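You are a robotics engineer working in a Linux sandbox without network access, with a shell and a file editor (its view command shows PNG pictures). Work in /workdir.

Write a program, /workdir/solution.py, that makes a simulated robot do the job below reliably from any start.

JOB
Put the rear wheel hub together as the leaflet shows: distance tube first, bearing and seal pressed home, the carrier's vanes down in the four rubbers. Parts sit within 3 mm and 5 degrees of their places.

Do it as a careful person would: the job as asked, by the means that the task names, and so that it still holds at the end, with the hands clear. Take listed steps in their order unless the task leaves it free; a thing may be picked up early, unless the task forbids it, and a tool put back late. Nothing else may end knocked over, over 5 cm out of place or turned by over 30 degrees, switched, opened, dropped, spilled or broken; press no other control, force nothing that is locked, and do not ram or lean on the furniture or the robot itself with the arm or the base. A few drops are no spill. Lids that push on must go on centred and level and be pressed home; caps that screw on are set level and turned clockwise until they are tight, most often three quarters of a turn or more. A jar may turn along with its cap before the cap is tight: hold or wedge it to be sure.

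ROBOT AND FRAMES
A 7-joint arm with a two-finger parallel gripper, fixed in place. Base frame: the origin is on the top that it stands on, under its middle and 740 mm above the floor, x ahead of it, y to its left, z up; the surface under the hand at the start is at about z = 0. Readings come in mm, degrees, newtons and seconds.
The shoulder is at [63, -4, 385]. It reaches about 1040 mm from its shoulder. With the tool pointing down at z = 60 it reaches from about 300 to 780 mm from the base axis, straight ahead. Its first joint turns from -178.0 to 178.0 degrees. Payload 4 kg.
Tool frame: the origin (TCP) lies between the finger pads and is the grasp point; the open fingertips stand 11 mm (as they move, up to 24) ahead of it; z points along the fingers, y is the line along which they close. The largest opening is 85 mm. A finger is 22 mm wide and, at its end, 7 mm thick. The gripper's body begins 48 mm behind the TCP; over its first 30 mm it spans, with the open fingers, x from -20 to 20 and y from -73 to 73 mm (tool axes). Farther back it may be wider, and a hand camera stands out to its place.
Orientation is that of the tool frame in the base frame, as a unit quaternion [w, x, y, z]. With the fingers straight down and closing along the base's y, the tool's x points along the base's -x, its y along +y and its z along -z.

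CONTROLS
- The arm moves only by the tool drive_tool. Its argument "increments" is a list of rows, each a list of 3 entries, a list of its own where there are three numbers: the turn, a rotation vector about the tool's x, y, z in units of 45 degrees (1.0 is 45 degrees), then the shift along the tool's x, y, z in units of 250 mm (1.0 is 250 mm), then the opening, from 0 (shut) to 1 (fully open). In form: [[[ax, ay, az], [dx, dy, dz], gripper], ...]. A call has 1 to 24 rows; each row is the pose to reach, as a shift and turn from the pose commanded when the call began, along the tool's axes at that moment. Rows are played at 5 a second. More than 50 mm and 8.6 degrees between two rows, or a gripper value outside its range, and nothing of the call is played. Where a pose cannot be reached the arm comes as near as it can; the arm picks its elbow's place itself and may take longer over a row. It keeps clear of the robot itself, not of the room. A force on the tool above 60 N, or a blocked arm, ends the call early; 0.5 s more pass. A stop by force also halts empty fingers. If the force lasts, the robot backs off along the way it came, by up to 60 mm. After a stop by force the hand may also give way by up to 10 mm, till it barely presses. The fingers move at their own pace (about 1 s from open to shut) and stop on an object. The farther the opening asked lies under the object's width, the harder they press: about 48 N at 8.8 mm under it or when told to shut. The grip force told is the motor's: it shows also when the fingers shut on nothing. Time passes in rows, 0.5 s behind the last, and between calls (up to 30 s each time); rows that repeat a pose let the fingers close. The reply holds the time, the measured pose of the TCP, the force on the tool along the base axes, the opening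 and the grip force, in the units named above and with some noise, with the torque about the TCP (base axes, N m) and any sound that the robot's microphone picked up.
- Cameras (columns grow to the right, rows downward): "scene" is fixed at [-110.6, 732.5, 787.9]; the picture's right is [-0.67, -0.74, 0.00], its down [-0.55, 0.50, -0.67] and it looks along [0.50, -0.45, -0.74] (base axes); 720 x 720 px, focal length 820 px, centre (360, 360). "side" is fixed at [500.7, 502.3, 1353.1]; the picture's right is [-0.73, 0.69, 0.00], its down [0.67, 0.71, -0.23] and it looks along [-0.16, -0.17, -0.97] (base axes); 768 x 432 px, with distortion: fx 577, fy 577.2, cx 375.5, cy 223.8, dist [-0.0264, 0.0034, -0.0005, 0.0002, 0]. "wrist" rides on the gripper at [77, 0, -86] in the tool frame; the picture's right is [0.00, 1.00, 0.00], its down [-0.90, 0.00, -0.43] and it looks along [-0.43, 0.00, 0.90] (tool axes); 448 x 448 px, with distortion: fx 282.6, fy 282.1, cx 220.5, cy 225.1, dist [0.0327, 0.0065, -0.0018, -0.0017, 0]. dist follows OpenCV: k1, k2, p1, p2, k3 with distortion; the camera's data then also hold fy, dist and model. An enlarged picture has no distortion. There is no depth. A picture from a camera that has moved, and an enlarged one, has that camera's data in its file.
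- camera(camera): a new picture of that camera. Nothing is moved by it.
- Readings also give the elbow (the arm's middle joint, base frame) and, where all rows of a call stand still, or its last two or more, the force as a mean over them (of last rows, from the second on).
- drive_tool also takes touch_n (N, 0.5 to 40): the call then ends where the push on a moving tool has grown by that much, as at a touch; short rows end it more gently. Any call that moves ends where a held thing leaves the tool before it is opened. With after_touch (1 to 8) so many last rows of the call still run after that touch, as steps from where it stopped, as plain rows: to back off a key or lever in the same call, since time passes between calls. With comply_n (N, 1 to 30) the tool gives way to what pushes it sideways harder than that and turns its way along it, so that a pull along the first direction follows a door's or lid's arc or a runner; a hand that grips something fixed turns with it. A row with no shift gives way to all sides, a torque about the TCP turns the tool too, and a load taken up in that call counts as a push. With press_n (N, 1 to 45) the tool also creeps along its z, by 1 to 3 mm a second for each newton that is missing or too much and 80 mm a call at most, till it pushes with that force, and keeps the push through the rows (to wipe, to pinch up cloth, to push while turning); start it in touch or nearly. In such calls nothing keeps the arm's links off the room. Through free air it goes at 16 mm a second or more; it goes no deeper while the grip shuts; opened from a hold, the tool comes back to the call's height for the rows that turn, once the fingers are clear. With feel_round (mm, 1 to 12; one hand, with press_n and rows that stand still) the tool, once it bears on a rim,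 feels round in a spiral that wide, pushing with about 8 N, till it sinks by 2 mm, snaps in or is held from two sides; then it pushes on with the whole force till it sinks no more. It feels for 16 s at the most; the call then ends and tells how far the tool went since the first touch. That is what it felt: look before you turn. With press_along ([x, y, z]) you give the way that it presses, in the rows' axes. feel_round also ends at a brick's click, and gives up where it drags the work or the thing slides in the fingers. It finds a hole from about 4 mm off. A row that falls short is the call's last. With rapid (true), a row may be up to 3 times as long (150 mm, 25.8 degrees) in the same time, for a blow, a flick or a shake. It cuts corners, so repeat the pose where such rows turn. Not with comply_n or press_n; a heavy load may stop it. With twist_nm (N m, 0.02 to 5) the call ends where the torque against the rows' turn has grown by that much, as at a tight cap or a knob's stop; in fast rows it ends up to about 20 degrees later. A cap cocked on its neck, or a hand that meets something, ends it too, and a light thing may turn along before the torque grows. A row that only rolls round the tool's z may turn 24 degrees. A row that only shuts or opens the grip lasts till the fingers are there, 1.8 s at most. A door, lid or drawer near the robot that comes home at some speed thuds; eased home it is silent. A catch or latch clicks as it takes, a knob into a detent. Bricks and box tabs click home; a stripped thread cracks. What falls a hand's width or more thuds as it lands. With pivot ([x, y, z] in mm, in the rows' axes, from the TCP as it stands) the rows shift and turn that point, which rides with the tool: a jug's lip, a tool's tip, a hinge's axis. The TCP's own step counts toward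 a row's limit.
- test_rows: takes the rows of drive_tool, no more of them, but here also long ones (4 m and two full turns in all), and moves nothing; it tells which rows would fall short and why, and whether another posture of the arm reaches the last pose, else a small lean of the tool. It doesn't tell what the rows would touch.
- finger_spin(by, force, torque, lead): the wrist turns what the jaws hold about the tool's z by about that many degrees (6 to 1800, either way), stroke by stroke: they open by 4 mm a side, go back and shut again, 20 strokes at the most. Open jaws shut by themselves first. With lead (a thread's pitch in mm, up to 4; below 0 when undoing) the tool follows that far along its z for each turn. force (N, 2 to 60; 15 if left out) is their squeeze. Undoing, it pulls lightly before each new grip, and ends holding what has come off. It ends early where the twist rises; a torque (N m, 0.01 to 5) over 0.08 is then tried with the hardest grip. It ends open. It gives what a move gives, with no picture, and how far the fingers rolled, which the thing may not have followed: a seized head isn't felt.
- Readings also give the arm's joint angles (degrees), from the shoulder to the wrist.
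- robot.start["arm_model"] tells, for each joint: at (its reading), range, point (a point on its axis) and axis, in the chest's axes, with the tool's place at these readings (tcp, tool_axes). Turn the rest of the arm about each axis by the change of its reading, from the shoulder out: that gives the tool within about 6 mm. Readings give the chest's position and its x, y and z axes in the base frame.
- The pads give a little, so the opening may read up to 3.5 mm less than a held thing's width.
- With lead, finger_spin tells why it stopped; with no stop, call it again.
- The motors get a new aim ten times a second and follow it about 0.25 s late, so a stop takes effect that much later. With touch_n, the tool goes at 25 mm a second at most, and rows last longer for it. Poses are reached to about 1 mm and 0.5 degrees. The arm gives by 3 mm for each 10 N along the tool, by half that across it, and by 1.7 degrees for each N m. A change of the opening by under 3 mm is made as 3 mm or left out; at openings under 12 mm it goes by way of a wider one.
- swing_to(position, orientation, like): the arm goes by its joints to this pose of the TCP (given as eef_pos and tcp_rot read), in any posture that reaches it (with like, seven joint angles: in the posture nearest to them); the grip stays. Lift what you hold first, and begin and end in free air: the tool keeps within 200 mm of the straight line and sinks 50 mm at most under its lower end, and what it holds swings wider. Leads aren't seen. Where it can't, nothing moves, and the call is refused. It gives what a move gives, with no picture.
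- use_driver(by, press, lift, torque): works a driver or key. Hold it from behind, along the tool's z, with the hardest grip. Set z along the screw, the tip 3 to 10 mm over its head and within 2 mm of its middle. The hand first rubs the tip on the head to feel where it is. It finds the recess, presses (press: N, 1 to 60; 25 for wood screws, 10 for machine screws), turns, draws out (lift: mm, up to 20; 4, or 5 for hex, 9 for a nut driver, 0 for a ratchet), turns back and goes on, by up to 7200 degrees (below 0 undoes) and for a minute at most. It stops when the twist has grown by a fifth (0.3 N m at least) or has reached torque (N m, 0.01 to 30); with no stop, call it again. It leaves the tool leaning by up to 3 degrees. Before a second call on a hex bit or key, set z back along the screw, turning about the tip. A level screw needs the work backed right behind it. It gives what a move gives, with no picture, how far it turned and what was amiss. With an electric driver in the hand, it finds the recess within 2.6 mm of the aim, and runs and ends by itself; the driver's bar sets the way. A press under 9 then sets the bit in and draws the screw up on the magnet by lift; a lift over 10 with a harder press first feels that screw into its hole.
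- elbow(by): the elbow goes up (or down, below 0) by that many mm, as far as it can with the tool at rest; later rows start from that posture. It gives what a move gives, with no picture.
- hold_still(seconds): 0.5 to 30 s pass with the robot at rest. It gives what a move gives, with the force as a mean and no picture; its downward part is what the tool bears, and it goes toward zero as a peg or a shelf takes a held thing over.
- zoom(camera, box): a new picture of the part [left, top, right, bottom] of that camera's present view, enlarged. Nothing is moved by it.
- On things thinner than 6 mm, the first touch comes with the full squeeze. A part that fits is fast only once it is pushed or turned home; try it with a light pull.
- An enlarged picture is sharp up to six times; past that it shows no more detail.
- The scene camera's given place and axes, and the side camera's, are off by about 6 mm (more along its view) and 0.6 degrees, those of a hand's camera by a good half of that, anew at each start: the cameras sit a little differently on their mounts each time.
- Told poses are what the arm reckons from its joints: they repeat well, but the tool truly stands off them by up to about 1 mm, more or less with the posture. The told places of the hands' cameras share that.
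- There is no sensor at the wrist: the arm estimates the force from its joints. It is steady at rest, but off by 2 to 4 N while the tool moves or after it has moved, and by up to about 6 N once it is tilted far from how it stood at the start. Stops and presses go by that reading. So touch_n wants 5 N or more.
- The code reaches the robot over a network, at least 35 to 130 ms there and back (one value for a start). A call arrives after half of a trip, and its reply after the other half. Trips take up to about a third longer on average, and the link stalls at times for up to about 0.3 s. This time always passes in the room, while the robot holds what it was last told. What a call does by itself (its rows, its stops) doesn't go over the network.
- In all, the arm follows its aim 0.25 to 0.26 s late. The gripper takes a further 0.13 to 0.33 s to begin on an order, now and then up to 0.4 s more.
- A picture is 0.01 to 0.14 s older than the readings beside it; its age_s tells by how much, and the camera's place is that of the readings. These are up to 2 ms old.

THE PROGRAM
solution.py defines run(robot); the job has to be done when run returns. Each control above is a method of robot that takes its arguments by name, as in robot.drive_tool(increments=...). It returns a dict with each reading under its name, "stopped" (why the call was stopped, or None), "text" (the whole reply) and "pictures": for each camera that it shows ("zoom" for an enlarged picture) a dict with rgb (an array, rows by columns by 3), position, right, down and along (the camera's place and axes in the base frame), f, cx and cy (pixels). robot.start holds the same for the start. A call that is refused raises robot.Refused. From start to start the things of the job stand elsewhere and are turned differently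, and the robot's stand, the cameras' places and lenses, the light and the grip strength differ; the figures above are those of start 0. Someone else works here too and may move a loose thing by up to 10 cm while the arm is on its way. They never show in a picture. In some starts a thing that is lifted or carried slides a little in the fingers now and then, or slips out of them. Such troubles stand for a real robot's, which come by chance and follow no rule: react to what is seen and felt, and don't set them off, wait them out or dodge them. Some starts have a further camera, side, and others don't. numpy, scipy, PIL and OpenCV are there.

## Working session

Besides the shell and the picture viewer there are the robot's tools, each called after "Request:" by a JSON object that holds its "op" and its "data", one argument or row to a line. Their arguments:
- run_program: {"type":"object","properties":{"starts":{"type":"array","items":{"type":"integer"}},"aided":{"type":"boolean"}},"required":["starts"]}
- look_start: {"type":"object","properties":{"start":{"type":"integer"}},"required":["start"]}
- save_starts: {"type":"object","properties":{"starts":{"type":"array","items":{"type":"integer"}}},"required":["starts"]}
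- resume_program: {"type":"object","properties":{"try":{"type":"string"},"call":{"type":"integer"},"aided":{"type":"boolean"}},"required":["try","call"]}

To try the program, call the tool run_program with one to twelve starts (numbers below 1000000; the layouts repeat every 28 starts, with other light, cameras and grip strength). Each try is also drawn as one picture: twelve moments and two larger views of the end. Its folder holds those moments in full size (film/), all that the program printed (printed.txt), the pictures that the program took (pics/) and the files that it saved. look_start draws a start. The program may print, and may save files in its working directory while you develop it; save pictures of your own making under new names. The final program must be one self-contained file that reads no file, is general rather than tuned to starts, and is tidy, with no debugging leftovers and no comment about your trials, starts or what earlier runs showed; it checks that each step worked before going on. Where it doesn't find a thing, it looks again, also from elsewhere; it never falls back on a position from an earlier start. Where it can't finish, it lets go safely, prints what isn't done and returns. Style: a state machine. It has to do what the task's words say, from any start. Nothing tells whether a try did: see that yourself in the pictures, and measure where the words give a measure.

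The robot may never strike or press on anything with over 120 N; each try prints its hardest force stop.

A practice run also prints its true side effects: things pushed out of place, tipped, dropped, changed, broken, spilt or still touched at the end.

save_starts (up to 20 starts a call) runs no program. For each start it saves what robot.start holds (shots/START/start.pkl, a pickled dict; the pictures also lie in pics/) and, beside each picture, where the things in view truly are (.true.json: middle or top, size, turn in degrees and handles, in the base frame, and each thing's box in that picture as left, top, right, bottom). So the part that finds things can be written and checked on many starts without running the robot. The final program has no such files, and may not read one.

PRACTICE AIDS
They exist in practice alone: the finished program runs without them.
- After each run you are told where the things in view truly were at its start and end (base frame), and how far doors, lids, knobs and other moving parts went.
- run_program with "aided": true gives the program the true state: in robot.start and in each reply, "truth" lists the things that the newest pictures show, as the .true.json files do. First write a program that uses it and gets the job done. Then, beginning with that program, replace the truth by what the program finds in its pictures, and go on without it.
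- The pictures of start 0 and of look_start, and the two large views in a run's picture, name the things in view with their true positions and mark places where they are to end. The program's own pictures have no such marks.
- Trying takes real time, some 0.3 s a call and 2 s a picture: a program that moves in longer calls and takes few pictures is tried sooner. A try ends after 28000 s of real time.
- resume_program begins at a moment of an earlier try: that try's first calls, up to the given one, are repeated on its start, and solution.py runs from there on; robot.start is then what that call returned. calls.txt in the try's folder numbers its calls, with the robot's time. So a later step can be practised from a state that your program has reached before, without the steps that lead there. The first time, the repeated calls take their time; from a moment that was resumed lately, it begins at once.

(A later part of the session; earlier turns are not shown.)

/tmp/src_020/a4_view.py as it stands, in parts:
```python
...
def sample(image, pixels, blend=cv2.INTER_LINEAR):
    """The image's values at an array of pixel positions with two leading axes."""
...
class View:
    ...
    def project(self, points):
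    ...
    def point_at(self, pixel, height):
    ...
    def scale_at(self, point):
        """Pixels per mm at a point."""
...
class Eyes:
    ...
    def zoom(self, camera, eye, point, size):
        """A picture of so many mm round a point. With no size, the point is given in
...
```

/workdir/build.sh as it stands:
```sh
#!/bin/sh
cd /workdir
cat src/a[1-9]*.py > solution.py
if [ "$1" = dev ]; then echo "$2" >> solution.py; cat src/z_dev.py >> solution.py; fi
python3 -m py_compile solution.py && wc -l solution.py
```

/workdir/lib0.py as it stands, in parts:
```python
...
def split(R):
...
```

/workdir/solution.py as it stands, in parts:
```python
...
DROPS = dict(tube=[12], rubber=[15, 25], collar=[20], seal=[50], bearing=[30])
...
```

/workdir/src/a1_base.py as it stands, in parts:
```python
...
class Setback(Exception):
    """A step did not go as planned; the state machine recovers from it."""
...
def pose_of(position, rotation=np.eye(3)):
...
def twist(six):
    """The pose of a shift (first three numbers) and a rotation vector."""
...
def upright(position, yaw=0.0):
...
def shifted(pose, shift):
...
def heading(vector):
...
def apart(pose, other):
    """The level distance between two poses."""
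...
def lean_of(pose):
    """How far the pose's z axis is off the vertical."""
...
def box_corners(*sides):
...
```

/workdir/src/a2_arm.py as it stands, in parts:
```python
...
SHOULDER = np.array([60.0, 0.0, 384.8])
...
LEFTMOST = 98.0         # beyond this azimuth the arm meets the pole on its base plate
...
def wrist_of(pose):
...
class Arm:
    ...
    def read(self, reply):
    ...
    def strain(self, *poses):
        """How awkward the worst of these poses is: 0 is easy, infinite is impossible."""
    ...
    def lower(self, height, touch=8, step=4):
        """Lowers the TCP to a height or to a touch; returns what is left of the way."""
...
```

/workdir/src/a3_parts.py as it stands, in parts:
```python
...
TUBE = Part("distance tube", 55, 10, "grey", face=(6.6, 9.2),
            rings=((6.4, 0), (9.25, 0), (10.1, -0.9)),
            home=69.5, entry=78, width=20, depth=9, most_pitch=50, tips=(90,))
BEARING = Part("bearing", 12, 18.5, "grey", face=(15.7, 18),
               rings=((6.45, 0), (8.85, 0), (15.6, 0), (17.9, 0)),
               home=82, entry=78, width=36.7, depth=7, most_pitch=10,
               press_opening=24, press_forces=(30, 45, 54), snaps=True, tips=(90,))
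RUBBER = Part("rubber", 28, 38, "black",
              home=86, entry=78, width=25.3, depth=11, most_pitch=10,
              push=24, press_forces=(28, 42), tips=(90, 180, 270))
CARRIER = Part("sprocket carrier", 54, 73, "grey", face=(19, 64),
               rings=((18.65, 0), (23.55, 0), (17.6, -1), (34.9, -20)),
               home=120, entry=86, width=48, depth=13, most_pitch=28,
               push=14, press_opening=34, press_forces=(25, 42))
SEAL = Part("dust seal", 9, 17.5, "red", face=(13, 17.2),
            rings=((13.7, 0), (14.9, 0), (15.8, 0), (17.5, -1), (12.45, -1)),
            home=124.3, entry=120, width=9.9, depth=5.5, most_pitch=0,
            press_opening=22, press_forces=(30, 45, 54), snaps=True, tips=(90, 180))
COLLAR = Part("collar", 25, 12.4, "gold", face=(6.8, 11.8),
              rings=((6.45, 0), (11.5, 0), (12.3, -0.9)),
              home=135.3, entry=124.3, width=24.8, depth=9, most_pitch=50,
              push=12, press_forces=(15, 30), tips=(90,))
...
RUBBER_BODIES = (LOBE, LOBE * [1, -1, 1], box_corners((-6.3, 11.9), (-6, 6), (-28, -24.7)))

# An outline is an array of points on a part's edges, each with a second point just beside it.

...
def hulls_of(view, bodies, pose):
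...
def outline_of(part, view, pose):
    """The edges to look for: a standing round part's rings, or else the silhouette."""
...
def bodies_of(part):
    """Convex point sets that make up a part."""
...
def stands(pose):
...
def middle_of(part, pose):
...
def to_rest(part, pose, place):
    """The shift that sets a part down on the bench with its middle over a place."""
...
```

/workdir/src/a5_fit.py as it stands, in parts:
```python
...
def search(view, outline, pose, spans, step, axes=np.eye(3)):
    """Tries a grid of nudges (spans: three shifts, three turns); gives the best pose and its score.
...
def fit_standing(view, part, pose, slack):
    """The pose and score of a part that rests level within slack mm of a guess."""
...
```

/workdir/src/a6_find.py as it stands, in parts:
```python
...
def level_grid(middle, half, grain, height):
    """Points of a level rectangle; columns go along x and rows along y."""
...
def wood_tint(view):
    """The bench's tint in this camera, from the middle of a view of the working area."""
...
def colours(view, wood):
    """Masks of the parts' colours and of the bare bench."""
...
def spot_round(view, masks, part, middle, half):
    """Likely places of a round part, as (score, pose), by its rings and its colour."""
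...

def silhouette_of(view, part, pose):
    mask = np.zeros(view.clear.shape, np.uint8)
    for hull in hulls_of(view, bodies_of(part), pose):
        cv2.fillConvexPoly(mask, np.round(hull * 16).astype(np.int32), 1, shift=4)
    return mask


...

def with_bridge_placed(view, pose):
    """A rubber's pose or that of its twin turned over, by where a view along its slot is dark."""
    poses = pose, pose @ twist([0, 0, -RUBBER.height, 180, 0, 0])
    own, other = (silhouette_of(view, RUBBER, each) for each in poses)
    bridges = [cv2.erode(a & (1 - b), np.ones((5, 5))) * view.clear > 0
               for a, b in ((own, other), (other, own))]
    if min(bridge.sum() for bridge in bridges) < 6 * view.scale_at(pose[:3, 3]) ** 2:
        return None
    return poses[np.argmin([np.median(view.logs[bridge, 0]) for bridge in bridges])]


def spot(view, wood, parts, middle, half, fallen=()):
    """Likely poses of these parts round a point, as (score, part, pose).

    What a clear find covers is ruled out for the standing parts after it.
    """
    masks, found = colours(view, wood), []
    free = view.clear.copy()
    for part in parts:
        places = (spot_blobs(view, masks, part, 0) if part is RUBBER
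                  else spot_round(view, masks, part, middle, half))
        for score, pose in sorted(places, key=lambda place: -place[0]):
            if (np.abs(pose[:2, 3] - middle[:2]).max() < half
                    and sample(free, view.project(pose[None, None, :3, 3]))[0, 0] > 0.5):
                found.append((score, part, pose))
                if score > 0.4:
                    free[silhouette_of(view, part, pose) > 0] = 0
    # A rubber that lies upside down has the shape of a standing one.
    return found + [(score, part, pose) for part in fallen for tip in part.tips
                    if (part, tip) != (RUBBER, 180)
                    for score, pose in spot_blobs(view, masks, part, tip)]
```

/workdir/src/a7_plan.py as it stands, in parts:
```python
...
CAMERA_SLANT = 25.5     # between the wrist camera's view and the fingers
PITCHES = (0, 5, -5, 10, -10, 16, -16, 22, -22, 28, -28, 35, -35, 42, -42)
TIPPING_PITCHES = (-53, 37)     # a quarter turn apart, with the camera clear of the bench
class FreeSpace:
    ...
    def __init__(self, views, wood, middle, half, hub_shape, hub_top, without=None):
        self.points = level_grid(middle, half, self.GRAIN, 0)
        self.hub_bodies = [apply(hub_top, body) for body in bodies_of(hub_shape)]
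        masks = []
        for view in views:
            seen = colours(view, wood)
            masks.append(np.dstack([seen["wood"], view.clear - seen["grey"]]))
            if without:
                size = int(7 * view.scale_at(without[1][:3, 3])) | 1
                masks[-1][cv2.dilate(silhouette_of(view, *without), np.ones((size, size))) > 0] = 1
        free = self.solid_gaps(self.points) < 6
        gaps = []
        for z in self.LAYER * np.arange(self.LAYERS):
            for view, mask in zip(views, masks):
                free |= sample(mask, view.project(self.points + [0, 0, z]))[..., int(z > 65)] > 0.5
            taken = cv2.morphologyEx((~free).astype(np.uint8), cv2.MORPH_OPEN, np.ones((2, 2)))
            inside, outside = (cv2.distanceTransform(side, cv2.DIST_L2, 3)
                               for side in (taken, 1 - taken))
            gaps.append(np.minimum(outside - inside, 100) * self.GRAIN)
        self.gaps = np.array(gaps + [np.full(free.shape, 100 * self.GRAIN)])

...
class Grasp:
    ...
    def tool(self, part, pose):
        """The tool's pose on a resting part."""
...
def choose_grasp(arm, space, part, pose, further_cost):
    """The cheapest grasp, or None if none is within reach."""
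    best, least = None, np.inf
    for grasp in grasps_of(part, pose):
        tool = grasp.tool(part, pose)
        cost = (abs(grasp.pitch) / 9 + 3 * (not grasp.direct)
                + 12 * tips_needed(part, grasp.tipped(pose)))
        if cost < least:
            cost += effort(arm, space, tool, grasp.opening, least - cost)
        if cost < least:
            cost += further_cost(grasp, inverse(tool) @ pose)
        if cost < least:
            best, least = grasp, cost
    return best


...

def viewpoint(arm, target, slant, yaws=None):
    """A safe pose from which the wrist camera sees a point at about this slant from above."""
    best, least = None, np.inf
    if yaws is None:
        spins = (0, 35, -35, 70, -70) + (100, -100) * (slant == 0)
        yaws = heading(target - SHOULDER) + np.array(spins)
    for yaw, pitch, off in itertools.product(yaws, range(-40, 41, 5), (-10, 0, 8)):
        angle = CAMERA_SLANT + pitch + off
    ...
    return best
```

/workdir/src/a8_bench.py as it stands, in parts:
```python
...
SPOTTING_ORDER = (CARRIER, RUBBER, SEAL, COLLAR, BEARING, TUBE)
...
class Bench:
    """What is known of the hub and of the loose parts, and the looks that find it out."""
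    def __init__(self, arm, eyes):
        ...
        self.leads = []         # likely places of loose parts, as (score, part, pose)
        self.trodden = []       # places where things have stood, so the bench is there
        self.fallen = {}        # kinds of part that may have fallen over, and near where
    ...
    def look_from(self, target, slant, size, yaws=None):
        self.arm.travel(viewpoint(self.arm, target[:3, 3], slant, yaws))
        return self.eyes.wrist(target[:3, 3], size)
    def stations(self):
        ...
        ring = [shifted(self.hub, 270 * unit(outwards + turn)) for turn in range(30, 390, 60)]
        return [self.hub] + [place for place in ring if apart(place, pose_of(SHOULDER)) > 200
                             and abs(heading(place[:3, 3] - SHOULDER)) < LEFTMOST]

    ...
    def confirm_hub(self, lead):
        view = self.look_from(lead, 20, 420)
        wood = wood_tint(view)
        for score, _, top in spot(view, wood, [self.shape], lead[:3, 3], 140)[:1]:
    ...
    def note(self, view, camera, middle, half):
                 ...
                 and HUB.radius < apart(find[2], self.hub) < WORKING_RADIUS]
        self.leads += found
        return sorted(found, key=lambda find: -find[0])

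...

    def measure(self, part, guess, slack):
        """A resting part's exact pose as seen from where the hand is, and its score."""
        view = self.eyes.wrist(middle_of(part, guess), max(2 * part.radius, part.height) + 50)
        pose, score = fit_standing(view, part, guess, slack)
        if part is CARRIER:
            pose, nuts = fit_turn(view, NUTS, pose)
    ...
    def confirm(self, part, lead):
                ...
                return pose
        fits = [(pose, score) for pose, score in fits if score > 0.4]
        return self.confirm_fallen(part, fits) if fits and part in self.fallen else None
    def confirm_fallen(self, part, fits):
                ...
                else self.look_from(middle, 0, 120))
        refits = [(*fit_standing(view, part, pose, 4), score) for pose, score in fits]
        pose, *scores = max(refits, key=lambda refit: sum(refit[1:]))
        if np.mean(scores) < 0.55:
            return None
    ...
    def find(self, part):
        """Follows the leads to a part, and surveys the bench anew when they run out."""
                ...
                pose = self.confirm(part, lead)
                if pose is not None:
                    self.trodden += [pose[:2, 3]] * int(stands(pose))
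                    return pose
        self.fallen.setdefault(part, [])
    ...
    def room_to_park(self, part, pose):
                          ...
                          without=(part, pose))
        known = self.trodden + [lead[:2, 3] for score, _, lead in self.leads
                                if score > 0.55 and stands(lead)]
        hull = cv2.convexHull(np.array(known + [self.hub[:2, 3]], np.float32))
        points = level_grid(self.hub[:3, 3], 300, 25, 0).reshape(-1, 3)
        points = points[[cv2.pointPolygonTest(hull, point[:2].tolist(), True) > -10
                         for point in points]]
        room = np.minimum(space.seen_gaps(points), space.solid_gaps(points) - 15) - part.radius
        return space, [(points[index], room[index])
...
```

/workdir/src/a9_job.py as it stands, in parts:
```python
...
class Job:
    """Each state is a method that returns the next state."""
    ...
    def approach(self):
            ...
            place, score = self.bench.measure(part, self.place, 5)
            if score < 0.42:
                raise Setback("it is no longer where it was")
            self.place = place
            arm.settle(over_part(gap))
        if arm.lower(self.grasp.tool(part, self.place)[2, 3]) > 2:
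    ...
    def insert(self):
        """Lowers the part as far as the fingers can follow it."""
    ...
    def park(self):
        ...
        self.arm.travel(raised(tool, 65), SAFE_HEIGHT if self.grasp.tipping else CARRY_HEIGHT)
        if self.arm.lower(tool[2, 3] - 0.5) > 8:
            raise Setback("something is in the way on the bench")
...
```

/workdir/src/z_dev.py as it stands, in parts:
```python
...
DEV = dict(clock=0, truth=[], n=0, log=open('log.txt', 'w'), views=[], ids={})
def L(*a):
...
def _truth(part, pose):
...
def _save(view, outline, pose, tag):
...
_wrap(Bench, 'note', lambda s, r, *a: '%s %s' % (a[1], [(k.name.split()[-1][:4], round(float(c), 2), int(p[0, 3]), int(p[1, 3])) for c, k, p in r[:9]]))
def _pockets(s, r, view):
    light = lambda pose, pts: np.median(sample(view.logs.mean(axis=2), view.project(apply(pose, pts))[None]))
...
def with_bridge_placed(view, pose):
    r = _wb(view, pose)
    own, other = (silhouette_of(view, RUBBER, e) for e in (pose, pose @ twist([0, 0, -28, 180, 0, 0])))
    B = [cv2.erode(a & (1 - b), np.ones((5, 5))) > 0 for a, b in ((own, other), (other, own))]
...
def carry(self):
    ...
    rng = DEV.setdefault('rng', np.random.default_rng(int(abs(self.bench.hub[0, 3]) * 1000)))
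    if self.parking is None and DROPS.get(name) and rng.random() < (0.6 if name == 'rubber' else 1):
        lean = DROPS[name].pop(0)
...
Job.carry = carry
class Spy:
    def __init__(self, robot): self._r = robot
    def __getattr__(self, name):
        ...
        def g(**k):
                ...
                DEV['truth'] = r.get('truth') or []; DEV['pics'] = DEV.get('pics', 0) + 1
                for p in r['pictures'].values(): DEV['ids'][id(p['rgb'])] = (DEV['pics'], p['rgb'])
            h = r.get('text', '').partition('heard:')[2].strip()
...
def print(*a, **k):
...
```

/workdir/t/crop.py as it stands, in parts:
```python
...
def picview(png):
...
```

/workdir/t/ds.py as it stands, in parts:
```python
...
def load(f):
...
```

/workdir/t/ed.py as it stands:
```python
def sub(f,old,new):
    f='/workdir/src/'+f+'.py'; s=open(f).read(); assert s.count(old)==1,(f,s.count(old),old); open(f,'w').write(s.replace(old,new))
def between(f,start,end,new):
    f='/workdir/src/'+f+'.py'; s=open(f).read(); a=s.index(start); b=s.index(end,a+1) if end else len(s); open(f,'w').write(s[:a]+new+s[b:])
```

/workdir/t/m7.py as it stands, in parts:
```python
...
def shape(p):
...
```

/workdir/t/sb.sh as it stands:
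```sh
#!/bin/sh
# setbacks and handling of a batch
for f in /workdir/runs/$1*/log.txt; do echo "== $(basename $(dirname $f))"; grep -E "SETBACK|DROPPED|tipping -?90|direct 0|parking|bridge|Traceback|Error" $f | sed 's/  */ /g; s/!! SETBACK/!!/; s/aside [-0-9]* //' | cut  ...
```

Request:
{"op": "run_program", "data": {
  "starts": [4,7,8,12],
  "aided": true
}}

```text
start 4: the program ran to its end; ended at 544 s after 397 calls; force stops 0; side effects: none; picture: runs/022_start4/film.png
truly, at the start (base frame, mm): rear wheel hub middle [426.0, -270.0, 39.0], turned -172.0 degrees; long distance tube middle [725.0, -388.0, 28.0], turned -180.0 degrees; sprocket carrier middle [665.0, -177.0, 27.0], turned -37.0 degrees; gold axle collar middle [80.0, -192.0, 13.0], turned -5.0 degrees; black damper rubber middle [252.0, -243.0, 14.0], turned -72.0 degrees; black damper rubber middle [369.0, -417.0, 14.0], turned -85.0 degrees; black damper rubber middle [100.0, -258.0, 14.0], turned 71.0 degrees; black damper rubber middle [347.0, -117.0, 14.0], turned 164.0 degrees; wheel bearing middle [508.0, -415.0, 6.0], turned 61.0 degrees; brown dust seal middle [575.0, -389.0, 5.0], turned -11.0 degrees
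truly, at the end (base frame, mm): rear wheel hub middle [426.0, -270.0, 39.0], turned -172.0 degrees; long distance tube middle [666.0, -360.0, 10.0], turned -116.0 degrees; sprocket carrier middle [665.0, -177.0, 27.0], turned -37.0 degrees; gold axle collar middle [80.0, -192.0, 13.0], turned -5.0 degrees; black damper rubber middle [252.0, -243.0, 14.0], turned -72.0 degrees; black damper rubber middle [369.0, -417.0, 14.0], turned -85.0 degrees; black damper rubber middle [100.0, -258.0, 14.0], turned 71.0 degrees; black damper rubber middle [347.0, -117.0, 14.0], turned 164.0 degrees; wheel bearing middle [508.0, -415.0, 6.0], turned 61.0 degrees; brown dust seal middle [575.0, -389.0, 5.0], turned -11.0 degrees; leaflet middle [-410.0, 64.0, 133.0], turned 0.0 degrees; ramp plate middle [-210.0, -140.0, 8.0], turned 0.0 degrees; black flange nut middle [-90.0, -155.0, 7.0], turned 0.0 degrees
Not done: distance tube, bearing, rubber, rubber, rubber, rubber, sprocket carrier, dust seal, collar.
clock 544 calls 397 pics 232 real 544

start 7: the program ran to its end; ended at 1818 s after 1354 calls; force stops 2, the hardest at 92 N; side effects: none; picture: runs/022_start7/film.png
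truly, at the start (base frame, mm): rear wheel hub middle [460.0, 113.0, 39.0], turned 144.0 degrees; long distance tube middle [586.0, 192.0, 28.0], turned 124.0 degrees; sprocket carrier middle [705.0, 407.0, 27.0], turned 78.0 degrees; gold axle collar middle [499.0, -36.0, 13.0], turned -25.0 degrees; black damper rubber middle [376.0, 211.0, 14.0], turned -56.0 degrees; black damper rubber middle [381.0, -132.0, 14.0], turned 129.0 degrees; black damper rubber middle [585.0, 70.0, 14.0], turned 139.0 degrees; black damper rubber middle [311.0, 7.0, 14.0], turned -49.0 degrees; wheel bearing middle [596.0, 312.0, 6.0], turned 32.0 degrees; brown dust seal middle [504.0, 322.0, 5.0], turned -60.0 degrees; leaflet middle [265.0, 370.0, 133.0], turned 48.0 degrees
truly, at the end (base frame, mm): rear wheel hub middle [460.0, 113.0, 39.0], turned 144.0 degrees; long distance tube middle [561.0, 160.0, 10.0], turned 137.0 degrees; sprocket carrier middle [705.0, 407.0, 27.0], turned 78.0 degrees; gold axle collar middle [499.0, -36.0, 13.0], turned -25.0 degrees; black damper rubber middle [376.0, 211.0, 14.0], turned -56.0 degrees; black damper rubber middle [381.0, -132.0, 14.0], turned 129.0 degrees; black damper rubber middle [585.0, 70.0, 14.0], turned 139.0 degrees; black damper rubber middle [311.0, 7.0, 14.0], turned -49.0 degrees; wheel bearing middle [596.0, 312.0, 6.0], turned 32.0 degrees; brown dust seal middle [504.0, 322.0, 5.0], turned -60.0 degrees; leaflet middle [265.0, 370.0, 133.0], turned 48.0 degrees
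Not done: distance tube, bearing, rubber, rubber, rubber, rubber, sprocket carrier, dust seal, collar.
clock 1818 calls 1354 pics 862 real 1838

start 8: the program ran to its end; ended at 1135 s after 970 calls; force stops 0; side effects: none; picture: runs/022_start8/film.png
truly, at the start (base frame, mm): rear wheel hub middle [509.0, 175.0, 39.0], turned 45.0 degrees; long distance tube middle [486.0, 21.0, 28.0], turned -31.0 degrees; sprocket carrier middle [626.0, 379.0, 27.0], turned -69.0 degrees; gold axle collar middle [585.0, -4.0, 13.0], turned 84.0 degrees; black damper rubber middle [363.0, 135.0, 14.0], turned -124.0 degrees; black damper rubber middle [325.0, -112.0, 14.0], turned -7.0 degrees; black damper rubber middle [401.0, -3.0, 14.0], turned -142.0 degrees; black damper rubber middle [313.0, 60.0, 14.0], turned -33.0 degrees; wheel bearing middle [608.0, 56.0, 6.0], turned 32.0 degrees; brown dust seal middle [677.0, 146.0, 5.0], turned 172.0 degrees; leaflet middle [306.0, 390.0, 133.0], turned 21.0 degrees
truly, at the end (base frame, mm): rear wheel hub middle [574.0, 194.0, 39.0], turned 46.0 degrees; long distance tube middle [430.0, 16.0, 10.0], turned -84.0 degrees; sprocket carrier middle [626.0, 379.0, 27.0], turned -69.0 degrees; gold axle collar middle [585.0, -4.0, 13.0], turned 84.0 degrees; black damper rubber middle [363.0, 135.0, 14.0], turned -124.0 degrees; black damper rubber middle [325.0, -112.0, 14.0], turned -7.0 degrees; black damper rubber middle [399.0, -2.0, 14.0], turned -137.0 degrees; black damper rubber middle [313.0, 60.0, 14.0], turned -33.0 degrees; wheel bearing middle [608.0, 56.0, 6.0], turned 32.0 degrees; brown dust seal middle [677.0, 146.0, 5.0], turned 172.0 degrees
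Not done: distance tube, bearing, rubber, rubber, rubber, rubber, sprocket carrier, dust seal, collar.
clock 1127 calls 970 pics 717 real 1432

start 12: the program ran to its end; ended at 1703 s after 1312 calls; force stops 0; side effects: none; picture: runs/022_start12/film.png
truly, at the start (base frame, mm): rear wheel hub middle [251.0, 407.0, 39.0], turned 19.0 degrees; long distance tube middle [412.0, 611.0, 28.0], turned -58.0 degrees; sprocket carrier middle [199.0, 700.0, 27.0], turned -105.0 degrees; gold axle collar middle [247.0, 137.0, 13.0], turned 37.0 degrees; black damper rubber middle [114.0, 387.0, 14.0], turned 6.0 degrees; black damper rubber middle [280.0, 228.0, 14.0], turned 67.0 degrees; black damper rubber middle [383.0, 194.0, 14.0], turned -13.0 degrees; black damper rubber middle [391.0, 349.0, 14.0], turned -7.0 degrees; wheel bearing middle [345.0, 582.0, 6.0], turned -178.0 degrees; brown dust seal middle [351.0, 648.0, 5.0], turned 179.0 degrees
truly, at the end (base frame, mm): rear wheel hub middle [251.0, 407.0, 39.0], turned 19.0 degrees; long distance tube middle [405.0, 662.0, 10.0], turned 11.0 degrees; sprocket carrier middle [199.0, 700.0, 27.0], turned -105.0 degrees; gold axle collar middle [247.0, 137.0, 13.0], turned 37.0 degrees; black damper rubber middle [114.0, 387.0, 14.0], turned 6.0 degrees; black damper rubber middle [280.0, 228.0, 14.0], turned 67.0 degrees; black damper rubber middle [383.0, 194.0, 14.0], turned -13.0 degrees; black damper rubber middle [391.0, 349.0, 14.0], turned -7.0 degrees; wheel bearing middle [345.0, 582.0, 6.0], turned -178.0 degrees; brown dust seal middle [351.0, 648.0, 5.0], turned 179.0 degrees
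Not done: distance tube, bearing, rubber, rubber, rubber, rubber, sprocket carrier, dust seal, collar.
clock 1695 calls 1312 pics 925 real 1963
```

```bash
cd /workdir; t/sb.sh 022 14
```

```text
== 022_start12
 70.7 DROPPED tube
 277.9 !! the distance tube is nowhere to be seen
 484.3 !! the distance tube is nowhere to be seen
 669.6 !! the distance tube is nowhere to be seen
 872.5 !! the distance tube is nowhere to be seen
1069.5 !! the distance tube is nowhere to be seen
1270.1 !! the distance tube is nowhere to be seen
1483.1 !! the distance tube is nowhere to be seen
1694.9 !! the distance tube is nowhere to be seen
== 022_start4
 75.9 DROPPED tube
 310.8 !! a move was stopped in row 24: the arm was blocked (hand on something outside); the commanded pose is now the measured on
 510.0 !! a move was stopped in row 23: the arm was blocked; the commanded pose is now the measured one
 515.9 !! a move was stopped in row 11: the arm was blocked (forearm on something outside); the commanded pose is now the measured
 521.9 !! a move was stopped in row 10: the arm was blocked (hand on something outside); the commanded pose is now the measured on
 527.5 !! the arm fell short of a pose
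 533.1 !! the arm fell short of a pose
 538.8 !! the arm fell short of a pose
 544.4 !! the arm fell short of a pose
== 022_start7
 72.1 DROPPED tube
 303.8 !! the distance tube is nowhere to be seen
 544.5 !! the distance tube is nowhere to be seen
 716.3 !! a move was stopped in row 4: the force on the tool passed its limit at 92 N (the readings are from after the stop); the 
 941.5 !! the distance tube is nowhere to be seen
1163.7 !! the distance tube is nowhere to be seen
1398.1 !! the distance tube is nowhere to be seen
1551.3 !! a move was stopped in row 5: the force on the tool passed its limit at 74 N (the readings are from after the stop); the 
1818.0 !! the distance tube is nowhere to be seen
== 022_start8
 9.6 !! the hub is not where it was
 80.3 DROPPED tube
 237.7 !! the distance tube is nowhere to be seen
 405.3 !! the distance tube is nowhere to be seen
 556.5 !! the distance tube is nowhere to be seen
 700.8 !! the distance tube is nowhere to be seen
 848.5 !! the distance tube is nowhere to be seen
 992.7 !! the distance tube is nowhere to be seen
1126.7 !! the distance tube is nowhere to be seen
```

```bash
cd /workdir; grep -A32 DROPPED runs/022_start7/log.txt | sed 's/  */ /g' | grep -v "note scene" | cut -c1-190; echo; grep -B3 -A1 "~ drive" runs/022_start7/log.txt runs/022_start4/log.txt -h | sed 's/  */ /g' | grep -E "travel|~" | cut -c1-250 | sed 's/the commanded pose is now the measured one//' | head -14
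```

```text
 72.1 DROPPED tube
 72.1 RECOVER distance tube call 57
 73.3 grip (0.0,) w 0.0 f 40 
 74.8 grip (6.0,) w 5.9 f 0 
 77.2 INSPECT_HUB distance tube call 60
 79.2 travel [430.9 104.5 299.9] y15.6 l10.1 q [ 10 12 -6 116 2 42 -2]
 79.2 fit_standing hub [459.9 112.9 78. ] y-36.1 l0.0 moved [-0.3 -0.2 0. ] s0.58 err [-0.1 -0.1 0. ] yaw 144.0 tilt 0 f012
 79.2 turn -36.1 s0.74
 79.2 FIND_PART distance tube call 62
 82.6 travel [ 260.2 -244.6 300.2] y-50.6 l5.0 q [-31 13 24 115 -6 59 7]
 82.6 note wrist [('tube', 0.6, 383, -113), ('tube', 0.45, 104, 14), ('tube', 0.41, 320, 21), ('rubb', 0.34, 303, 1), ('tube', 0.33, 143, 224), ('tube', 0.32, 115, -163)]
 85.6 travel [ 480.3 -147. 300.4] y-19.3 l0.3 q [-12 24 10 96 -5 60 5]
 85.6 note wrist [('coll', 0.9, 499, -35), ('rubb', 0.88, 311, 6), ('rubb', 0.77, 382, -131), ('tube', 0.63, 401, -113), ('tube', 0.25, 331, 24)]
 85.6 fit_standing distance tube [ 409.2 -120. 10. ] y19.5 l90.0 moved [ 7.3 -6.2 0. ] s0.14 err [-177.8 -289.2 0. ] yaw 137.0 tilt 90 f013
 88.5 travel [421.6 29.7 300.2] y4.6 l0.1 q [ 5 15 0 111 0 55 0]
 88.5 note wrist [('rubb', 0.83, 312, 7), ('tube', 0.68, 331, 22), ('tube', 0.6, 407, -110), ('tube', 0.34, 99, 28), ('tube', 0.25, 228, 177)]
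 88.5 fit_standing distance tube [325.5 23.8 10. ] y40.4 l90.0 moved [-5.9 1.5 0. ] s0.17 err [-256.4 -154. 0. ] yaw 137.0 tilt 90 f014
 91.3 travel [240.5 58.6 300.2] y18.0 l20.0 q [ 12 9 -6 123 1 68 -1]
 91.3 note wrist [('tube', 0.67, 225, 168)]
 94.9 travel [633.8 208.1 300. ] y19.8 l9.8 q [17 39 -5 71 4 60 -3]
 94.9 note wrist [('tube', 1.0, 326, 17), ('tube', 0.95, 601, 86), ('tube', 0.78, 398, 222), ('rubb', 0.74, 378, 212), ('rubb', 0.74, 312, 7), ('rubb', 0.73, 585, 70), ('carr', 0.66, 704, 40
 94.9 note wrist [('carr', 0.65, 704, 405), ('bear', 0.65, 597, 311), ('tube', 0.64, 467, 475), ('seal', 0.59, 507, 320), ('tube', 0.43, 583, 177)]
 94.9 note wrist [('rubb', 0.74, 378, 212), ('tube', 0.62, 399, 222), ('seal', 0.59, 507, 320), ('tube', 0.47, 577, 178)]
 94.9 note wrist [('tube', 0.61, 610, 89), ('rubb', 0.54, 589, 75), ('tube', 0.47, 583, 176)]
 94.9 note wrist [('tube', 0.81, 326, 17), ('tube', 0.81, 601, 86), ('rubb', 0.74, 586, 71), ('tube', 0.5, 577, 178), ('tube', 0.27, 327, 16), ('tube', 0.25, 352, 27)]
 105.9 travel [717.1 75.7 299.8] y-23.3 l0.1 q [ 8 56 5 37 -4 88 -28]
 105.9 note wrist [('rubb', 0.71, 585, 70), ('tube', 0.6, 600, 91), ('tube', 0.39, 576, 180)]
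 108.2 travel [702.1 102.4 300.2] y8.9 l0.2 q [ 9 53 0 42 0 85 0]
 108.2 note wrist [('coll', 0.87, 500, -35), ('tube', 0.78, 599, 89), ('rubb', 0.72, 586, 70), ('tube', 0.61, 399, 228), ('tube', 0.47, 576, 179)]

 714.5 travel [120.2 299.8 300.6] y78.3 l5.0 q [ 51 14 -32 115 8 59 -10]
 716.3 ~ drive_tool heard stop stopped in row 4: the force on the tool passed its limit at 92 N (the readings are from after the stop);  w 85.1 [94.9, 352.6, 293.9]
1549.5 travel [121.5 302.6 301. ] y78.5 l5.0 q [ 49 15 -35 114 9 59 -10]
1551.3 ~ drive_tool heard stop stopped in row 5: the force on the tool passed its limit at 74 N (the readings are from after the stop);  w 85.1 [82.4, 352.2, 293.0]
 304.1 travel [543.3 -89.4 300. ] y-10.6 l0.3 q [-20 31 -15 86 9 64 -7]
 310.8 ~ drive_tool heard stop stopped in row 24: the arm was blocked (hand on something outside);  w 85.3 [252.0, 92.3, 301.2]
 504.4 travel [-144.8 -335.8 300.7] y-92.9 l0.2 q [-112 18 12 106 -4 56 33]
 510.0 ~ drive_tool heard stop stopped in row 23: the arm was blocked;  w 85.3 [-223.7, 96.1, 300.5]
 515.9 ~ drive_tool heard stop stopped in row 11: the arm was blocked (forearm on something outside);  w 85.3 [-188.3, 100.8, 297.4]
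 521.9 ~ drive_tool heard stop stopped in row 10: the arm was blocked (hand on something outside);  w 85.3 [-155.3, 124.4, 300.1]
```

```bash
cd /workdir; for s in 4 7 8 12; do echo "== $s"; grep "fit_standing distance tube" runs/022_start$s/log.txt | grep "tilt 90" | sed 's/  */ /g' | python3 -c "
import sys,re
n=0
for l in sys.stdin:
    e=[float(x) for x in re.search(r'err \[(.*?)\]',l)[1].split()]
    if abs(e[0])+abs(e[1])<40 and n<3: print(l.strip()[:170]); n+=1
"; done; cat > /tmp/t2.py <<'EOF'
import sys; sys.path.insert(0,'/workdir/t')
from crop import *
fs=[]
for run,pt in (('022_start4',(666,-360,10)),('022_start7',(561,160,10)),('022_start8',(430,16,10)),('022_start12',(405,662,10))):
    n=0
    for png in sorted(glob.glob('/workdir/runs/'+run+'/pics/*zoom.png')):
        k=int(os.path.basename(png).split('_')[0])
        if k<90: continue
        v,j=picview(png); u=v.project(np.array(pt,float)); s=v.scale_at(np.array(pt,float)); h=int(s*50)
        if s>1.1 and v.rgb.shape[0]==448 and (u>h).all() and (u<448-h).all():
            m=colours(v,wood_tint(v)); vis=np.dstack([m['grey'],m['black'],m['wood']*.4])*255
            ims=[cv2.resize(cv2.getRectSubPix(im.astype(np.uint8),(2*h,2*h),tuple(map(float,u))),(200,200)) for im in (v.rgb,vis)]
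            fs.append(np.vstack(ims)); n+=1
            if n==2: break
Image.fromarray(np.hstack(fs)).save('/tmp/m.png')
EOF
python3 /tmp/t2.py
```

```text
== 4
130.4 fit_standing distance tube [ 642.6 -347. 10. ] y154.4 l90.0 moved [3. 0.2 0. ] s0.38 err [1.3 1.1 0. ] yaw -116.0 tilt 90 f017
352.0 fit_standing distance tube [ 642.2 -346.8 10. ] y154.4 l90.0 moved [2.6 0.1 0. ] s0.41 err [1. 1.3 0. ] yaw -116.0 tilt 90 f025
354.3 fit_standing distance tube [ 643.1 -343.3 10. ] y154.2 l90.0 moved [0.9 3.6 0. ] s0.39 err [1.9 4.8 0. ] yaw -116.0 tilt 90 f026
== 7
114.7 fit_standing distance tube [577.6 178. 10. ] y47.9 l90.0 moved [ 0.7 -1.4 0. ] s0.46 err [-1.9 -2.4 0. ] yaw 137.0 tilt 90 f017
117.8 fit_standing distance tube [579.9 180. 10. ] y47.0 l90.0 moved [2.4 2. 0. ] s0.33 err [ 0.2 -0.1 0. ] yaw 137.0 tilt 90 f018
346.3 fit_standing distance tube [580.4 180.5 10. ] y47.2 l90.0 moved [2.7 3. 0. ] s0.41 err [0.7 0.3 0. ] yaw 137.0 tilt 90 f028
== 8
470.6 fit_standing distance tube [426.1 19.6 55. ] y0.0 l0.0 moved [2.5 1.3 0. ] s0.21 err [-3.9 3.6 17.5] yaw -84.0 tilt 90 f034
773.7 fit_standing distance tube [426.2 19.4 55. ] y0.0 l0.0 moved [1.8 1. 0. ] s0.20 err [-3.8 3.4 17.5] yaw -84.0 tilt 90 f050
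901.7 fit_standing distance tube [427.2 17.2 55. ] y0.0 l0.0 moved [-1.7 0.7 0. ] s0.16 err [-2.8 1.2 17.5] yaw -84.0 tilt 90 f058
== 12
122.0 fit_standing distance tube [400.8 689.7 10. ] y101.6 l90.0 moved [-4.4 -2.1 0. ] s0.55 err [1.3 0.8 0. ] yaw 11.0 tilt 90 f016
124.7 fit_standing distance tube [401.8 690.1 10. ] y101.7 l90.0 moved [1. 0.4 0. ] s0.45 err [2.4 1.2 0. ] yaw 11.0 tilt 90 f017
330.6 fit_standing distance tube [401.1 689. 10. ] y101.6 l90.0 moved [ 2.2 -1.4 0. ] s0.53 err [1.6 0.1 0. ] yaw 11.0 tilt 90 f029
```

View /tmp/m.png

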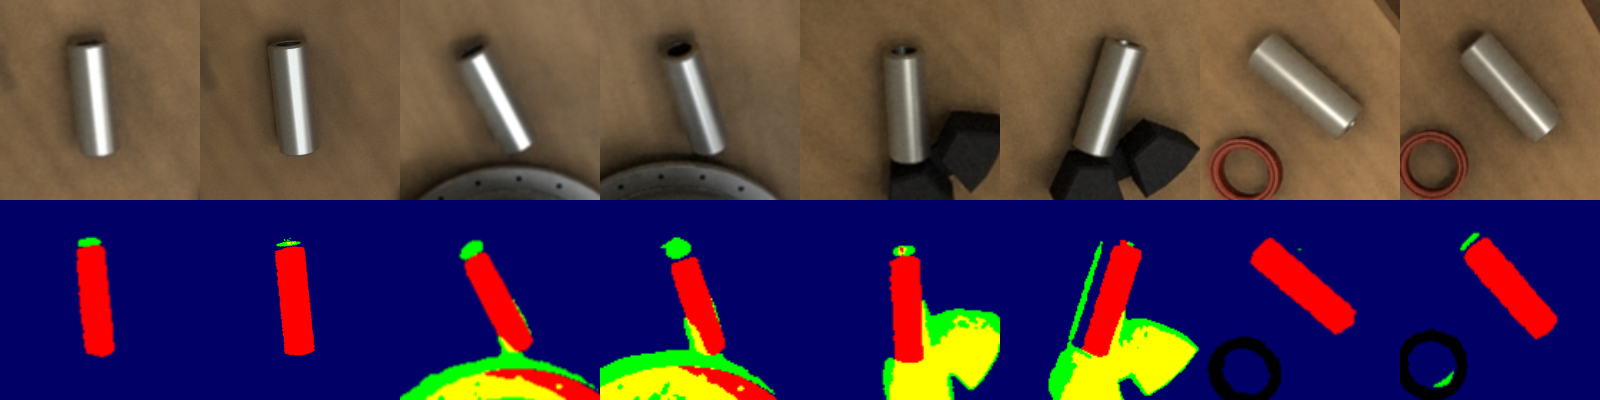

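```bash
cd /workdir; cat > /tmp/ed4.py <<'EOF'
exec(open('/workdir/t/ed.py').read())
sub('a3_parts','''# An outline is an array''','''TUBE_SHEEN = box_corners((-9, -3), (-7, 7), (-54.5, -0.5))   # the rest of a lying tube mirrors the bench

# An outline is an array''')
between('a6_find','def silhouette_of','def with_bridge_placed','''def silhouette_of(view, bodies, pose):
    mask = np.zeros(view.clear.shape, np.uint8)
    for hull in hulls_of(view, bodies, pose):
        cv2.fillConvexPoly(mask, np.round(hull * 16).astype(np.int32), 1, shift=4)
    return mask


def blobs_of(view, masks, colour):
    """The patches of a colour that have bare bench round a good part of them."""
    scale = view.scale_at(view.point_at(np.array(view.clear.shape) / 2, 0))
    speck, gap, border = (np.ones((2 * int(reach * scale) + 1,) * 2) for reach in (1.2, 2.6, 8))
    mask = (masks[colour] > (masks["black"] if colour == "grey" else 0)).astype(np.uint8)
    if colour in ("black", "grey"):
        mask = cv2.morphologyEx(mask, cv2.MORPH_OPEN, speck)
    mask = cv2.morphologyEx(mask, cv2.MORPH_CLOSE, gap)
    for contour in cv2.findContours(mask, cv2.RETR_EXTERNAL, cv2.CHAIN_APPROX_SIMPLE)[0]:
        if 100 < cv2.contourArea(contour) / scale ** 2 < 9000:
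            blob = cv2.drawContours(np.zeros_like(mask), [contour], 0, 1, cv2.FILLED)
            if masks["wood"][cv2.dilate(blob, border) > blob].mean() > 0.25:
                yield blob


def spot_blobs(view, masks, part, tip):
    """Likely poses of a part that is tipped so far, as (score, pose), by colour and shape."""
    def middle(blob):
        sums = cv2.moments(blob)
        return view.point_at(np.array([sums["m10"], sums["m01"]]) / sums["m00"], 12)

    found, area = [], cv2.countNonZero
    bodies = [TUBE_SHEEN] if part is TUBE else bodies_of(part)
    for blob in blobs_of(view, masks, part.colour):
        place, trials = middle(blob), []
        for yaw in range(0, 360, 10):
            pose = upright([0, 0, 0], yaw) @ twist([0, 0, 0, 0, tip, 0])
            pose = shifted(pose, to_rest(part, pose, place))
            drawn = silhouette_of(view, bodies, pose)
            if 0.55 * area(drawn) < area(blob) < 1.7 * area(drawn):
                pose = shifted(pose, place - middle(drawn))
                drawn = silhouette_of(view, bodies, pose)
                trials.append(((2.5 * area(drawn & blob) / area(drawn | blob) - 1.5), pose))
        found += sorted(trials, key=lambda trial: trial[0])[-1:]
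    return found


''')
sub('a6_find','silhouette_of(view, RUBBER, each)','silhouette_of(view, RUBBER_BODIES, each)')
between('a6_find','''    masks, found = colours(view, wood), []
    free''',None,'''    masks, found = colours(view, wood), []
    free = view.clear.copy()

    def is_open(part, pose):
        point = middle_of(part, pose) if lean_of(pose) > 45 else pose[:3, 3]
        return (np.abs(point - middle)[:2].max() < half
                and sample(free, view.project(point[None, None]))[0, 0] > 0.5)

    for part in parts:
        places = (spot_blobs(view, masks, part, 0) if part is RUBBER
                  else spot_round(view, masks, part, middle, half))
        # A rubber that lies upside down has the shape of a standing one.
        found += [(score, part, pose) for tip in part.tips * (part in fallen)
                  if (part, tip) != (RUBBER, 180)
                  for score, pose in spot_blobs(view, masks, part, tip) if is_open(part, pose)]
        for score, pose in sorted(places, key=lambda place: -place[0]):
            if is_open(part, pose):
                found.append((score, part, pose))
                if score > 0.4:
                    free[silhouette_of(view, bodies_of(part), pose) > 0] = 0
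    return found


''')
sub('a6_find','What a clear find covers is ruled out for the standing parts after it.','What a clear find covers is ruled out for the parts after it. The kinds\n    in fallen are also looked for in the ways that they can lie.')
sub('a7_plan','''                masks[-1][cv2.dilate(silhouette_of(view, *without), np.ones((size, size))) > 0] = 1
''','''                own = silhouette_of(view, bodies_of(without[0]), without[1])
                masks[-1][cv2.dilate(own, np.ones((size, size))) > 0] = 1
''')
sub('a7_plan','''def viewpoint(arm, target, slant, yaws=None):
    """A safe pose from which the wrist camera sees a point at about this slant from above."""''','''def outside(point, places):
    """How far a point lies outside the convex hull of some places."""
    hull = cv2.convexHull(np.array(places, np.float32)[:, :2].copy())
    return -cv2.pointPolygonTest(hull, point[:2].tolist(), True)


def viewpoint(arm, target, slant, safe_places, yaws=None):
    """A pose from which the wrist camera sees a point at about this slant from above."""''')
sub('a7_plan','''        if cost < least:
            cost += arm.strain(tool)
''','''        if cost < least:
            stray = max(outside(point, safe_places) for point in (place, wrist_of(tool) + SHOULDER))
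            cost += arm.strain(tool) + (max(stray - 150, 0) / 15) ** 2 if stray < STRAY else np.inf
''')
sub('a7_plan','''PITCHES = (0,''','''STRAY = 210.0           # this far from where parts stand, the hand is still clear of the walls
PITCHES = (0,''')
sub('a8_bench','''        self.trodden = []       # places where things have stood, so the bench is there''','''        self.trodden = [self.hub[:2, 3]]    # places where the bench is known to be''')
sub('a8_bench','viewpoint(self.arm, target[:3, 3], slant, yaws)','viewpoint(self.arm, target[:3, 3], slant, self.trodden, yaws)')
sub('a8_bench','''        return [self.hub] + [place for place in ring if apart(place, pose_of(SHOULDER)) > 200
                             and abs(heading(place[:3, 3] - SHOULDER)) < LEFTMOST]''','''        return [self.hub] + [place for place in ring if apart(place, pose_of(SHOULDER)) > 200
                             and abs(heading(place[:3, 3] - SHOULDER)) < LEFTMOST]''')
sub('a8_bench','''        view = self.look_from(lead, 20, 420)
''','''        self.trodden.append(lead[:2, 3])
        view = self.look_from(lead, 20, 420)
''')
sub('a8_bench','''        self.leads += found
''','''        self.trodden += [pose[:2, 3] for score, _, pose in found if score > 0.55 and stands(pose)
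                         and outside(pose[:, 3], self.trodden) > 1]
        found = [find for find in found if outside(find[2][:, 3], self.trodden) < STRAY + 50]
        self.leads += found
''')
sub('a8_bench','''                    self.trodden += [pose[:2, 3]] * int(stands(pose))
''','')
between('a8_bench','''        known = self.trodden +''','''        room = np.minimum''','''        points = level_grid(self.hub[:3, 3], 300, 25, 0).reshape(-1, 3)
        points = points[[outside(point, self.trodden) < 10 for point in points]]
''')
sub('a8_bench','''        pose, score = fit_standing(view, part, guess, slack)
        if part is CARRIER:''','''        pose, score = self.fit(view, part, guess, slack)
        if part is CARRIER:''')
sub('a8_bench','''    def measure(self''','''    def fit(self, view, part, guess, slack):
        """Fits a part by its edges, or a fallen round one by its patch of colour."""
        if part is RUBBER or stands(guess):
            return fit_standing(view, part, guess, slack)
        tip = 90 if lean_of(guess) > 45 else 180
        fits = [(pose, score) for score, pose in spot_blobs(
                    view, colours(view, self.wood["wrist"]), part, tip)
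                if np.linalg.norm(middle_of(part, pose) - middle_of(part, guess)) < slack + 3]
        return max(fits, key=lambda fit: fit[1], default=(guess, 0))

    def measure(self''')
sub('a8_bench','refits = [(*fit_standing(view, part, pose, 4), score)','refits = [(*self.fit(view, part, pose, 4), score)')
sub('z_dev','silhouette_of(view, RUBBER, e)','silhouette_of(view, RUBBER_BODIES, e)')
sub('z_dev','''def _pockets(''','''_bfit = Bench.fit
def _bf(self, view, part, guess, slack):
    r = _bfit(self, view, part, guess, slack)
    if not (part is RUBBER or stands(guess)):
        L('   blob', part.name, middle_of(part, r[0]), 'up', r[0][:3, 2], 's%.2f' % r[1], _truth(part, r[0]), _save(view, outline_of(part, view, r[0]), r[0], 'blob_' + part.name.split()[-1]))
    return r
Bench.fit = _bf
def _pockets(''')
EOF
python3 /tmp/ed4.py; ./build.sh dev; cat > /tmp/t3.py <<'EOF'
import sys,re; sys.path.insert(0,'/workdir/t')
from crop import *
print(outside(np.array([3.,4,0]),[np.array([0.,0])]), outside(np.array([3.,4,0]),[np.array([0.,0]),np.array([10.,0])]))
# strong standing leads that are no true part
for f in sorted(glob.glob('/workdir/runs/020*/')):
    D=pickle.load(open(f+'views.pkl','rb')); T=np.array([t['centre'][:2] for e in D for t in e['truth'] if 'leaflet' not in t['name']])
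    S=set()
    for l in open(f+'log.txt'):
        for k,s,x,y in re.findall(r"\('(\w+)', ([\d.]+), (-?\d+), (-?\d+)\)",l):
            if float(s)>0.45 and np.linalg.norm(T-[int(x),int(y)],axis=1).min()>35: S.add((k,round(float(s),1),int(x)//10*10,int(y)//10*10))
    print(f[-9:],sorted(S)[:8])
for run,pt in (('022_start4',(666,-360,10)),('022_start7',(561,160,10)),('022_start8',(430,16,10)),('022_start12',(405,662,10))):
    true,false=[],[]
    for png in sorted(glob.glob('/workdir/runs/'+run+'/pics/*zoom.png'),key=lambda p:int(os.path.basename(p).split('_')[0]))[22:90]:
        v,j=picview(png)
        if v.focal>900 and v.rgb.shape[0]==448: continue
        for sc,k,p in spot(v,wood_tint(v),SPOTTING_ORDER,np.array(pt,float),500,[TUBE]):
            if not stands(p) and sc>0.24:
                e=np.linalg.norm(middle_of(TUBE,p)-pt)
                (true if e<25 else false).append((round(sc,2),int(e)) if e<25 else (round(sc,2),*middle_of(TUBE,p)[:2].astype(int).tolist()))
    print(run,true[:12],'| false',len(false),sorted(false)[::-1][:6])
EOF
python3 /tmp/t3.py
```

```text
1792 solution.py
5.0 4.0
0_start1/ [('rubb', 0.6, 80, -490)]
_start11/ [('rubb', 0.6, 170, 220), ('rubb', 0.6, 360, -170)]
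_start12/ [('rubb', 0.5, -290, 300)]
_start13/ []
0_start2/ []
_start28/ [('rubb', 0.6, 140, 250), ('tube', 0.5, 450, 380)]
0_start4/ []
0_start5/ []
0_start6/ []
0_start7/ []
0_start8/ []
0_start9/ []
022_start4 [(0.57, 2), (0.3, 8), (0.64, 2), (0.64, 2), (0.46, 7), (0.66, 2), (0.61, 2), (0.29, 8), (0.47, 7), (0.27, 7), (0.68, 2), (0.57, 3)] | false 0 []
022_start7 [(0.63, 0), (0.38, 13), (0.63, 2), (0.53, 13), (0.68, 1), (0.65, 13), (0.6, 1), (0.55, 1), (0.57, 2), (0.61, 1), (0.72, 1), (0.64, 1)] | false 1 [(0.74, 422, 391)]
022_start8 [(0.52, 4), (0.4, 6), (0.59, 4), (0.39, 6), (0.55, 4), (0.54, 5), (0.57, 4), (0.56, 3), (0.36, 8), (0.4, 6), (0.36, 6), (0.52, 1)] | false 4 [(0.4, 522, 161), (0.3, 482, -248), (0.3, 101, -15), (0.28, 631, 211)]
022_start12 [(0.72, 9), (0.5, 10), (0.81, 8), (0.42, 9), (0.72, 8), (0.62, 10), (0.43, 9), (0.42, 10), (0.57, 10), (0.81, 9), (0.62, 12), (0.45, 10)] | false 3 [(0.55, 283, 347), (0.29, 157, 690), (0.24, -14, 593)]
```

```bash
cd /workdir; cat > /tmp/ed5.py <<'EOF'
exec(open('/workdir/t/ed.py').read())
sub('a8_bench','if score > 0.55 and stands(pose)\n                         and outside','if score > 0.62 and stands(pose)\n                         and outside')
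sub('a8_bench','''                if pose is not None:
''','''                if pose is not None:
                    self.trodden += [pose[:2, 3]] * int(stands(pose))
''')
sub('a8_bench','if np.mean(scores) < 0.55:','if np.mean(scores) < (0.55 if part is RUBBER else 0.4):')
sub('a8_bench','for pose, score in fits if score > 0.4]','for pose, score in fits if score > 0.3]')
sub('a9_job','''            if score < 0.42:
                raise Setback("it is no longer where it was")
            self.place = place
''','''            if score < (0.42 if stands(place) else 0.1):
                raise Setback("it is no longer where it was")
            if stands(place):
                self.place = place
''')
sub('a9_job','if self.arm.lower(tool[2, 3] - 0.5) > 8:','if self.arm.lower(tool[2, 3] - 3) > 11:')
sub('z_dev','class Spy:','''try: SCATTER
except NameError: SCATTER = None
if SCATTER:
    MOST_SETBACKS = 4
    _init, _pg, _conf = Job.__init__, Job.plan_grasp, Bench.confirm
    def init(self, robot):
        _init(self, robot); self.todo = [dict(tube=TUBE, collar=COLLAR, seal=SEAL, rubber=RUBBER, bearing=BEARING)[n] for n, _ in SCATTER] + [CARRIER]
        DEV['leans'] = [l for _, l in SCATTER]; DEV['others'] = []; arm_drop(self)
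    def arm_drop(self):
        DROPS.clear(); DEV['others'] = []; DEV['sure'] = True
        if DEV['leans']: DROPS[self.part.name.split()[-1]] = [DEV['leans'].pop(0)]
    def next_part(self):
        self.todo.pop(0); self.setbacks = self.parkings = 0; self.bench.fallen = {}; arm_drop(self)
        return self.find_part if self.part is not CARRIER else self.withdraw
    def plan_grasp(self):
        if not any(DROPS.values()) and stands(self.place):
            L('   UP AGAIN', self.part.name, _truth(self.part, self.place)); return next_part(self)
        if any(DROPS.values()): DEV['others'] = [t for t in DEV['all'].values() if np.linalg.norm(t - self.place[:2, 3]) > 15]
        return _pg(self)
    def confirm(self, part, lead):
        if part is RUBBER and not any(DROPS.values()) and any(np.linalg.norm(t - lead[:2, 3]) < 25 for t in DEV['others']): return None
        return _conf(self, part, lead)
    _gu = Job.give_up
    def give_up(self):
        L('   GAVE UP', self.part.name); _gu(self); return next_part(self)
    Job.__init__, Job.plan_grasp, Bench.confirm, Job.give_up = init, plan_grasp, confirm, give_up
class Spy:''')
sub('z_dev',"(0.6 if name == 'rubber' else 1)","(0.6 if name == 'rubber' and not SCATTER else 1)")
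sub('z_dev',"""                for p in r['pictures'].values(): DEV['ids']""","""                for t in DEV['truth']:
                    if 'rubber' in t['name']: DEV.setdefault('all', {})[tuple(t['centre'][:2])] = np.array(t['centre'][:2])
                for p in r['pictures'].values(): DEV['ids']""")
EOF
python3 /tmp/ed5.py; sed -i 's/SETBACK|DROPPED|/SETBACK|DROPPED|UP AGAIN|GAVE UP|/' t/sb.sh; ./build.sh dev "SCATTER = [('tube', 12), ('collar', 25), ('rubber', 30), ('seal', 50), ('rubber', 50), ('bearing', 50)]"
```

```text
1822 solution.py
```

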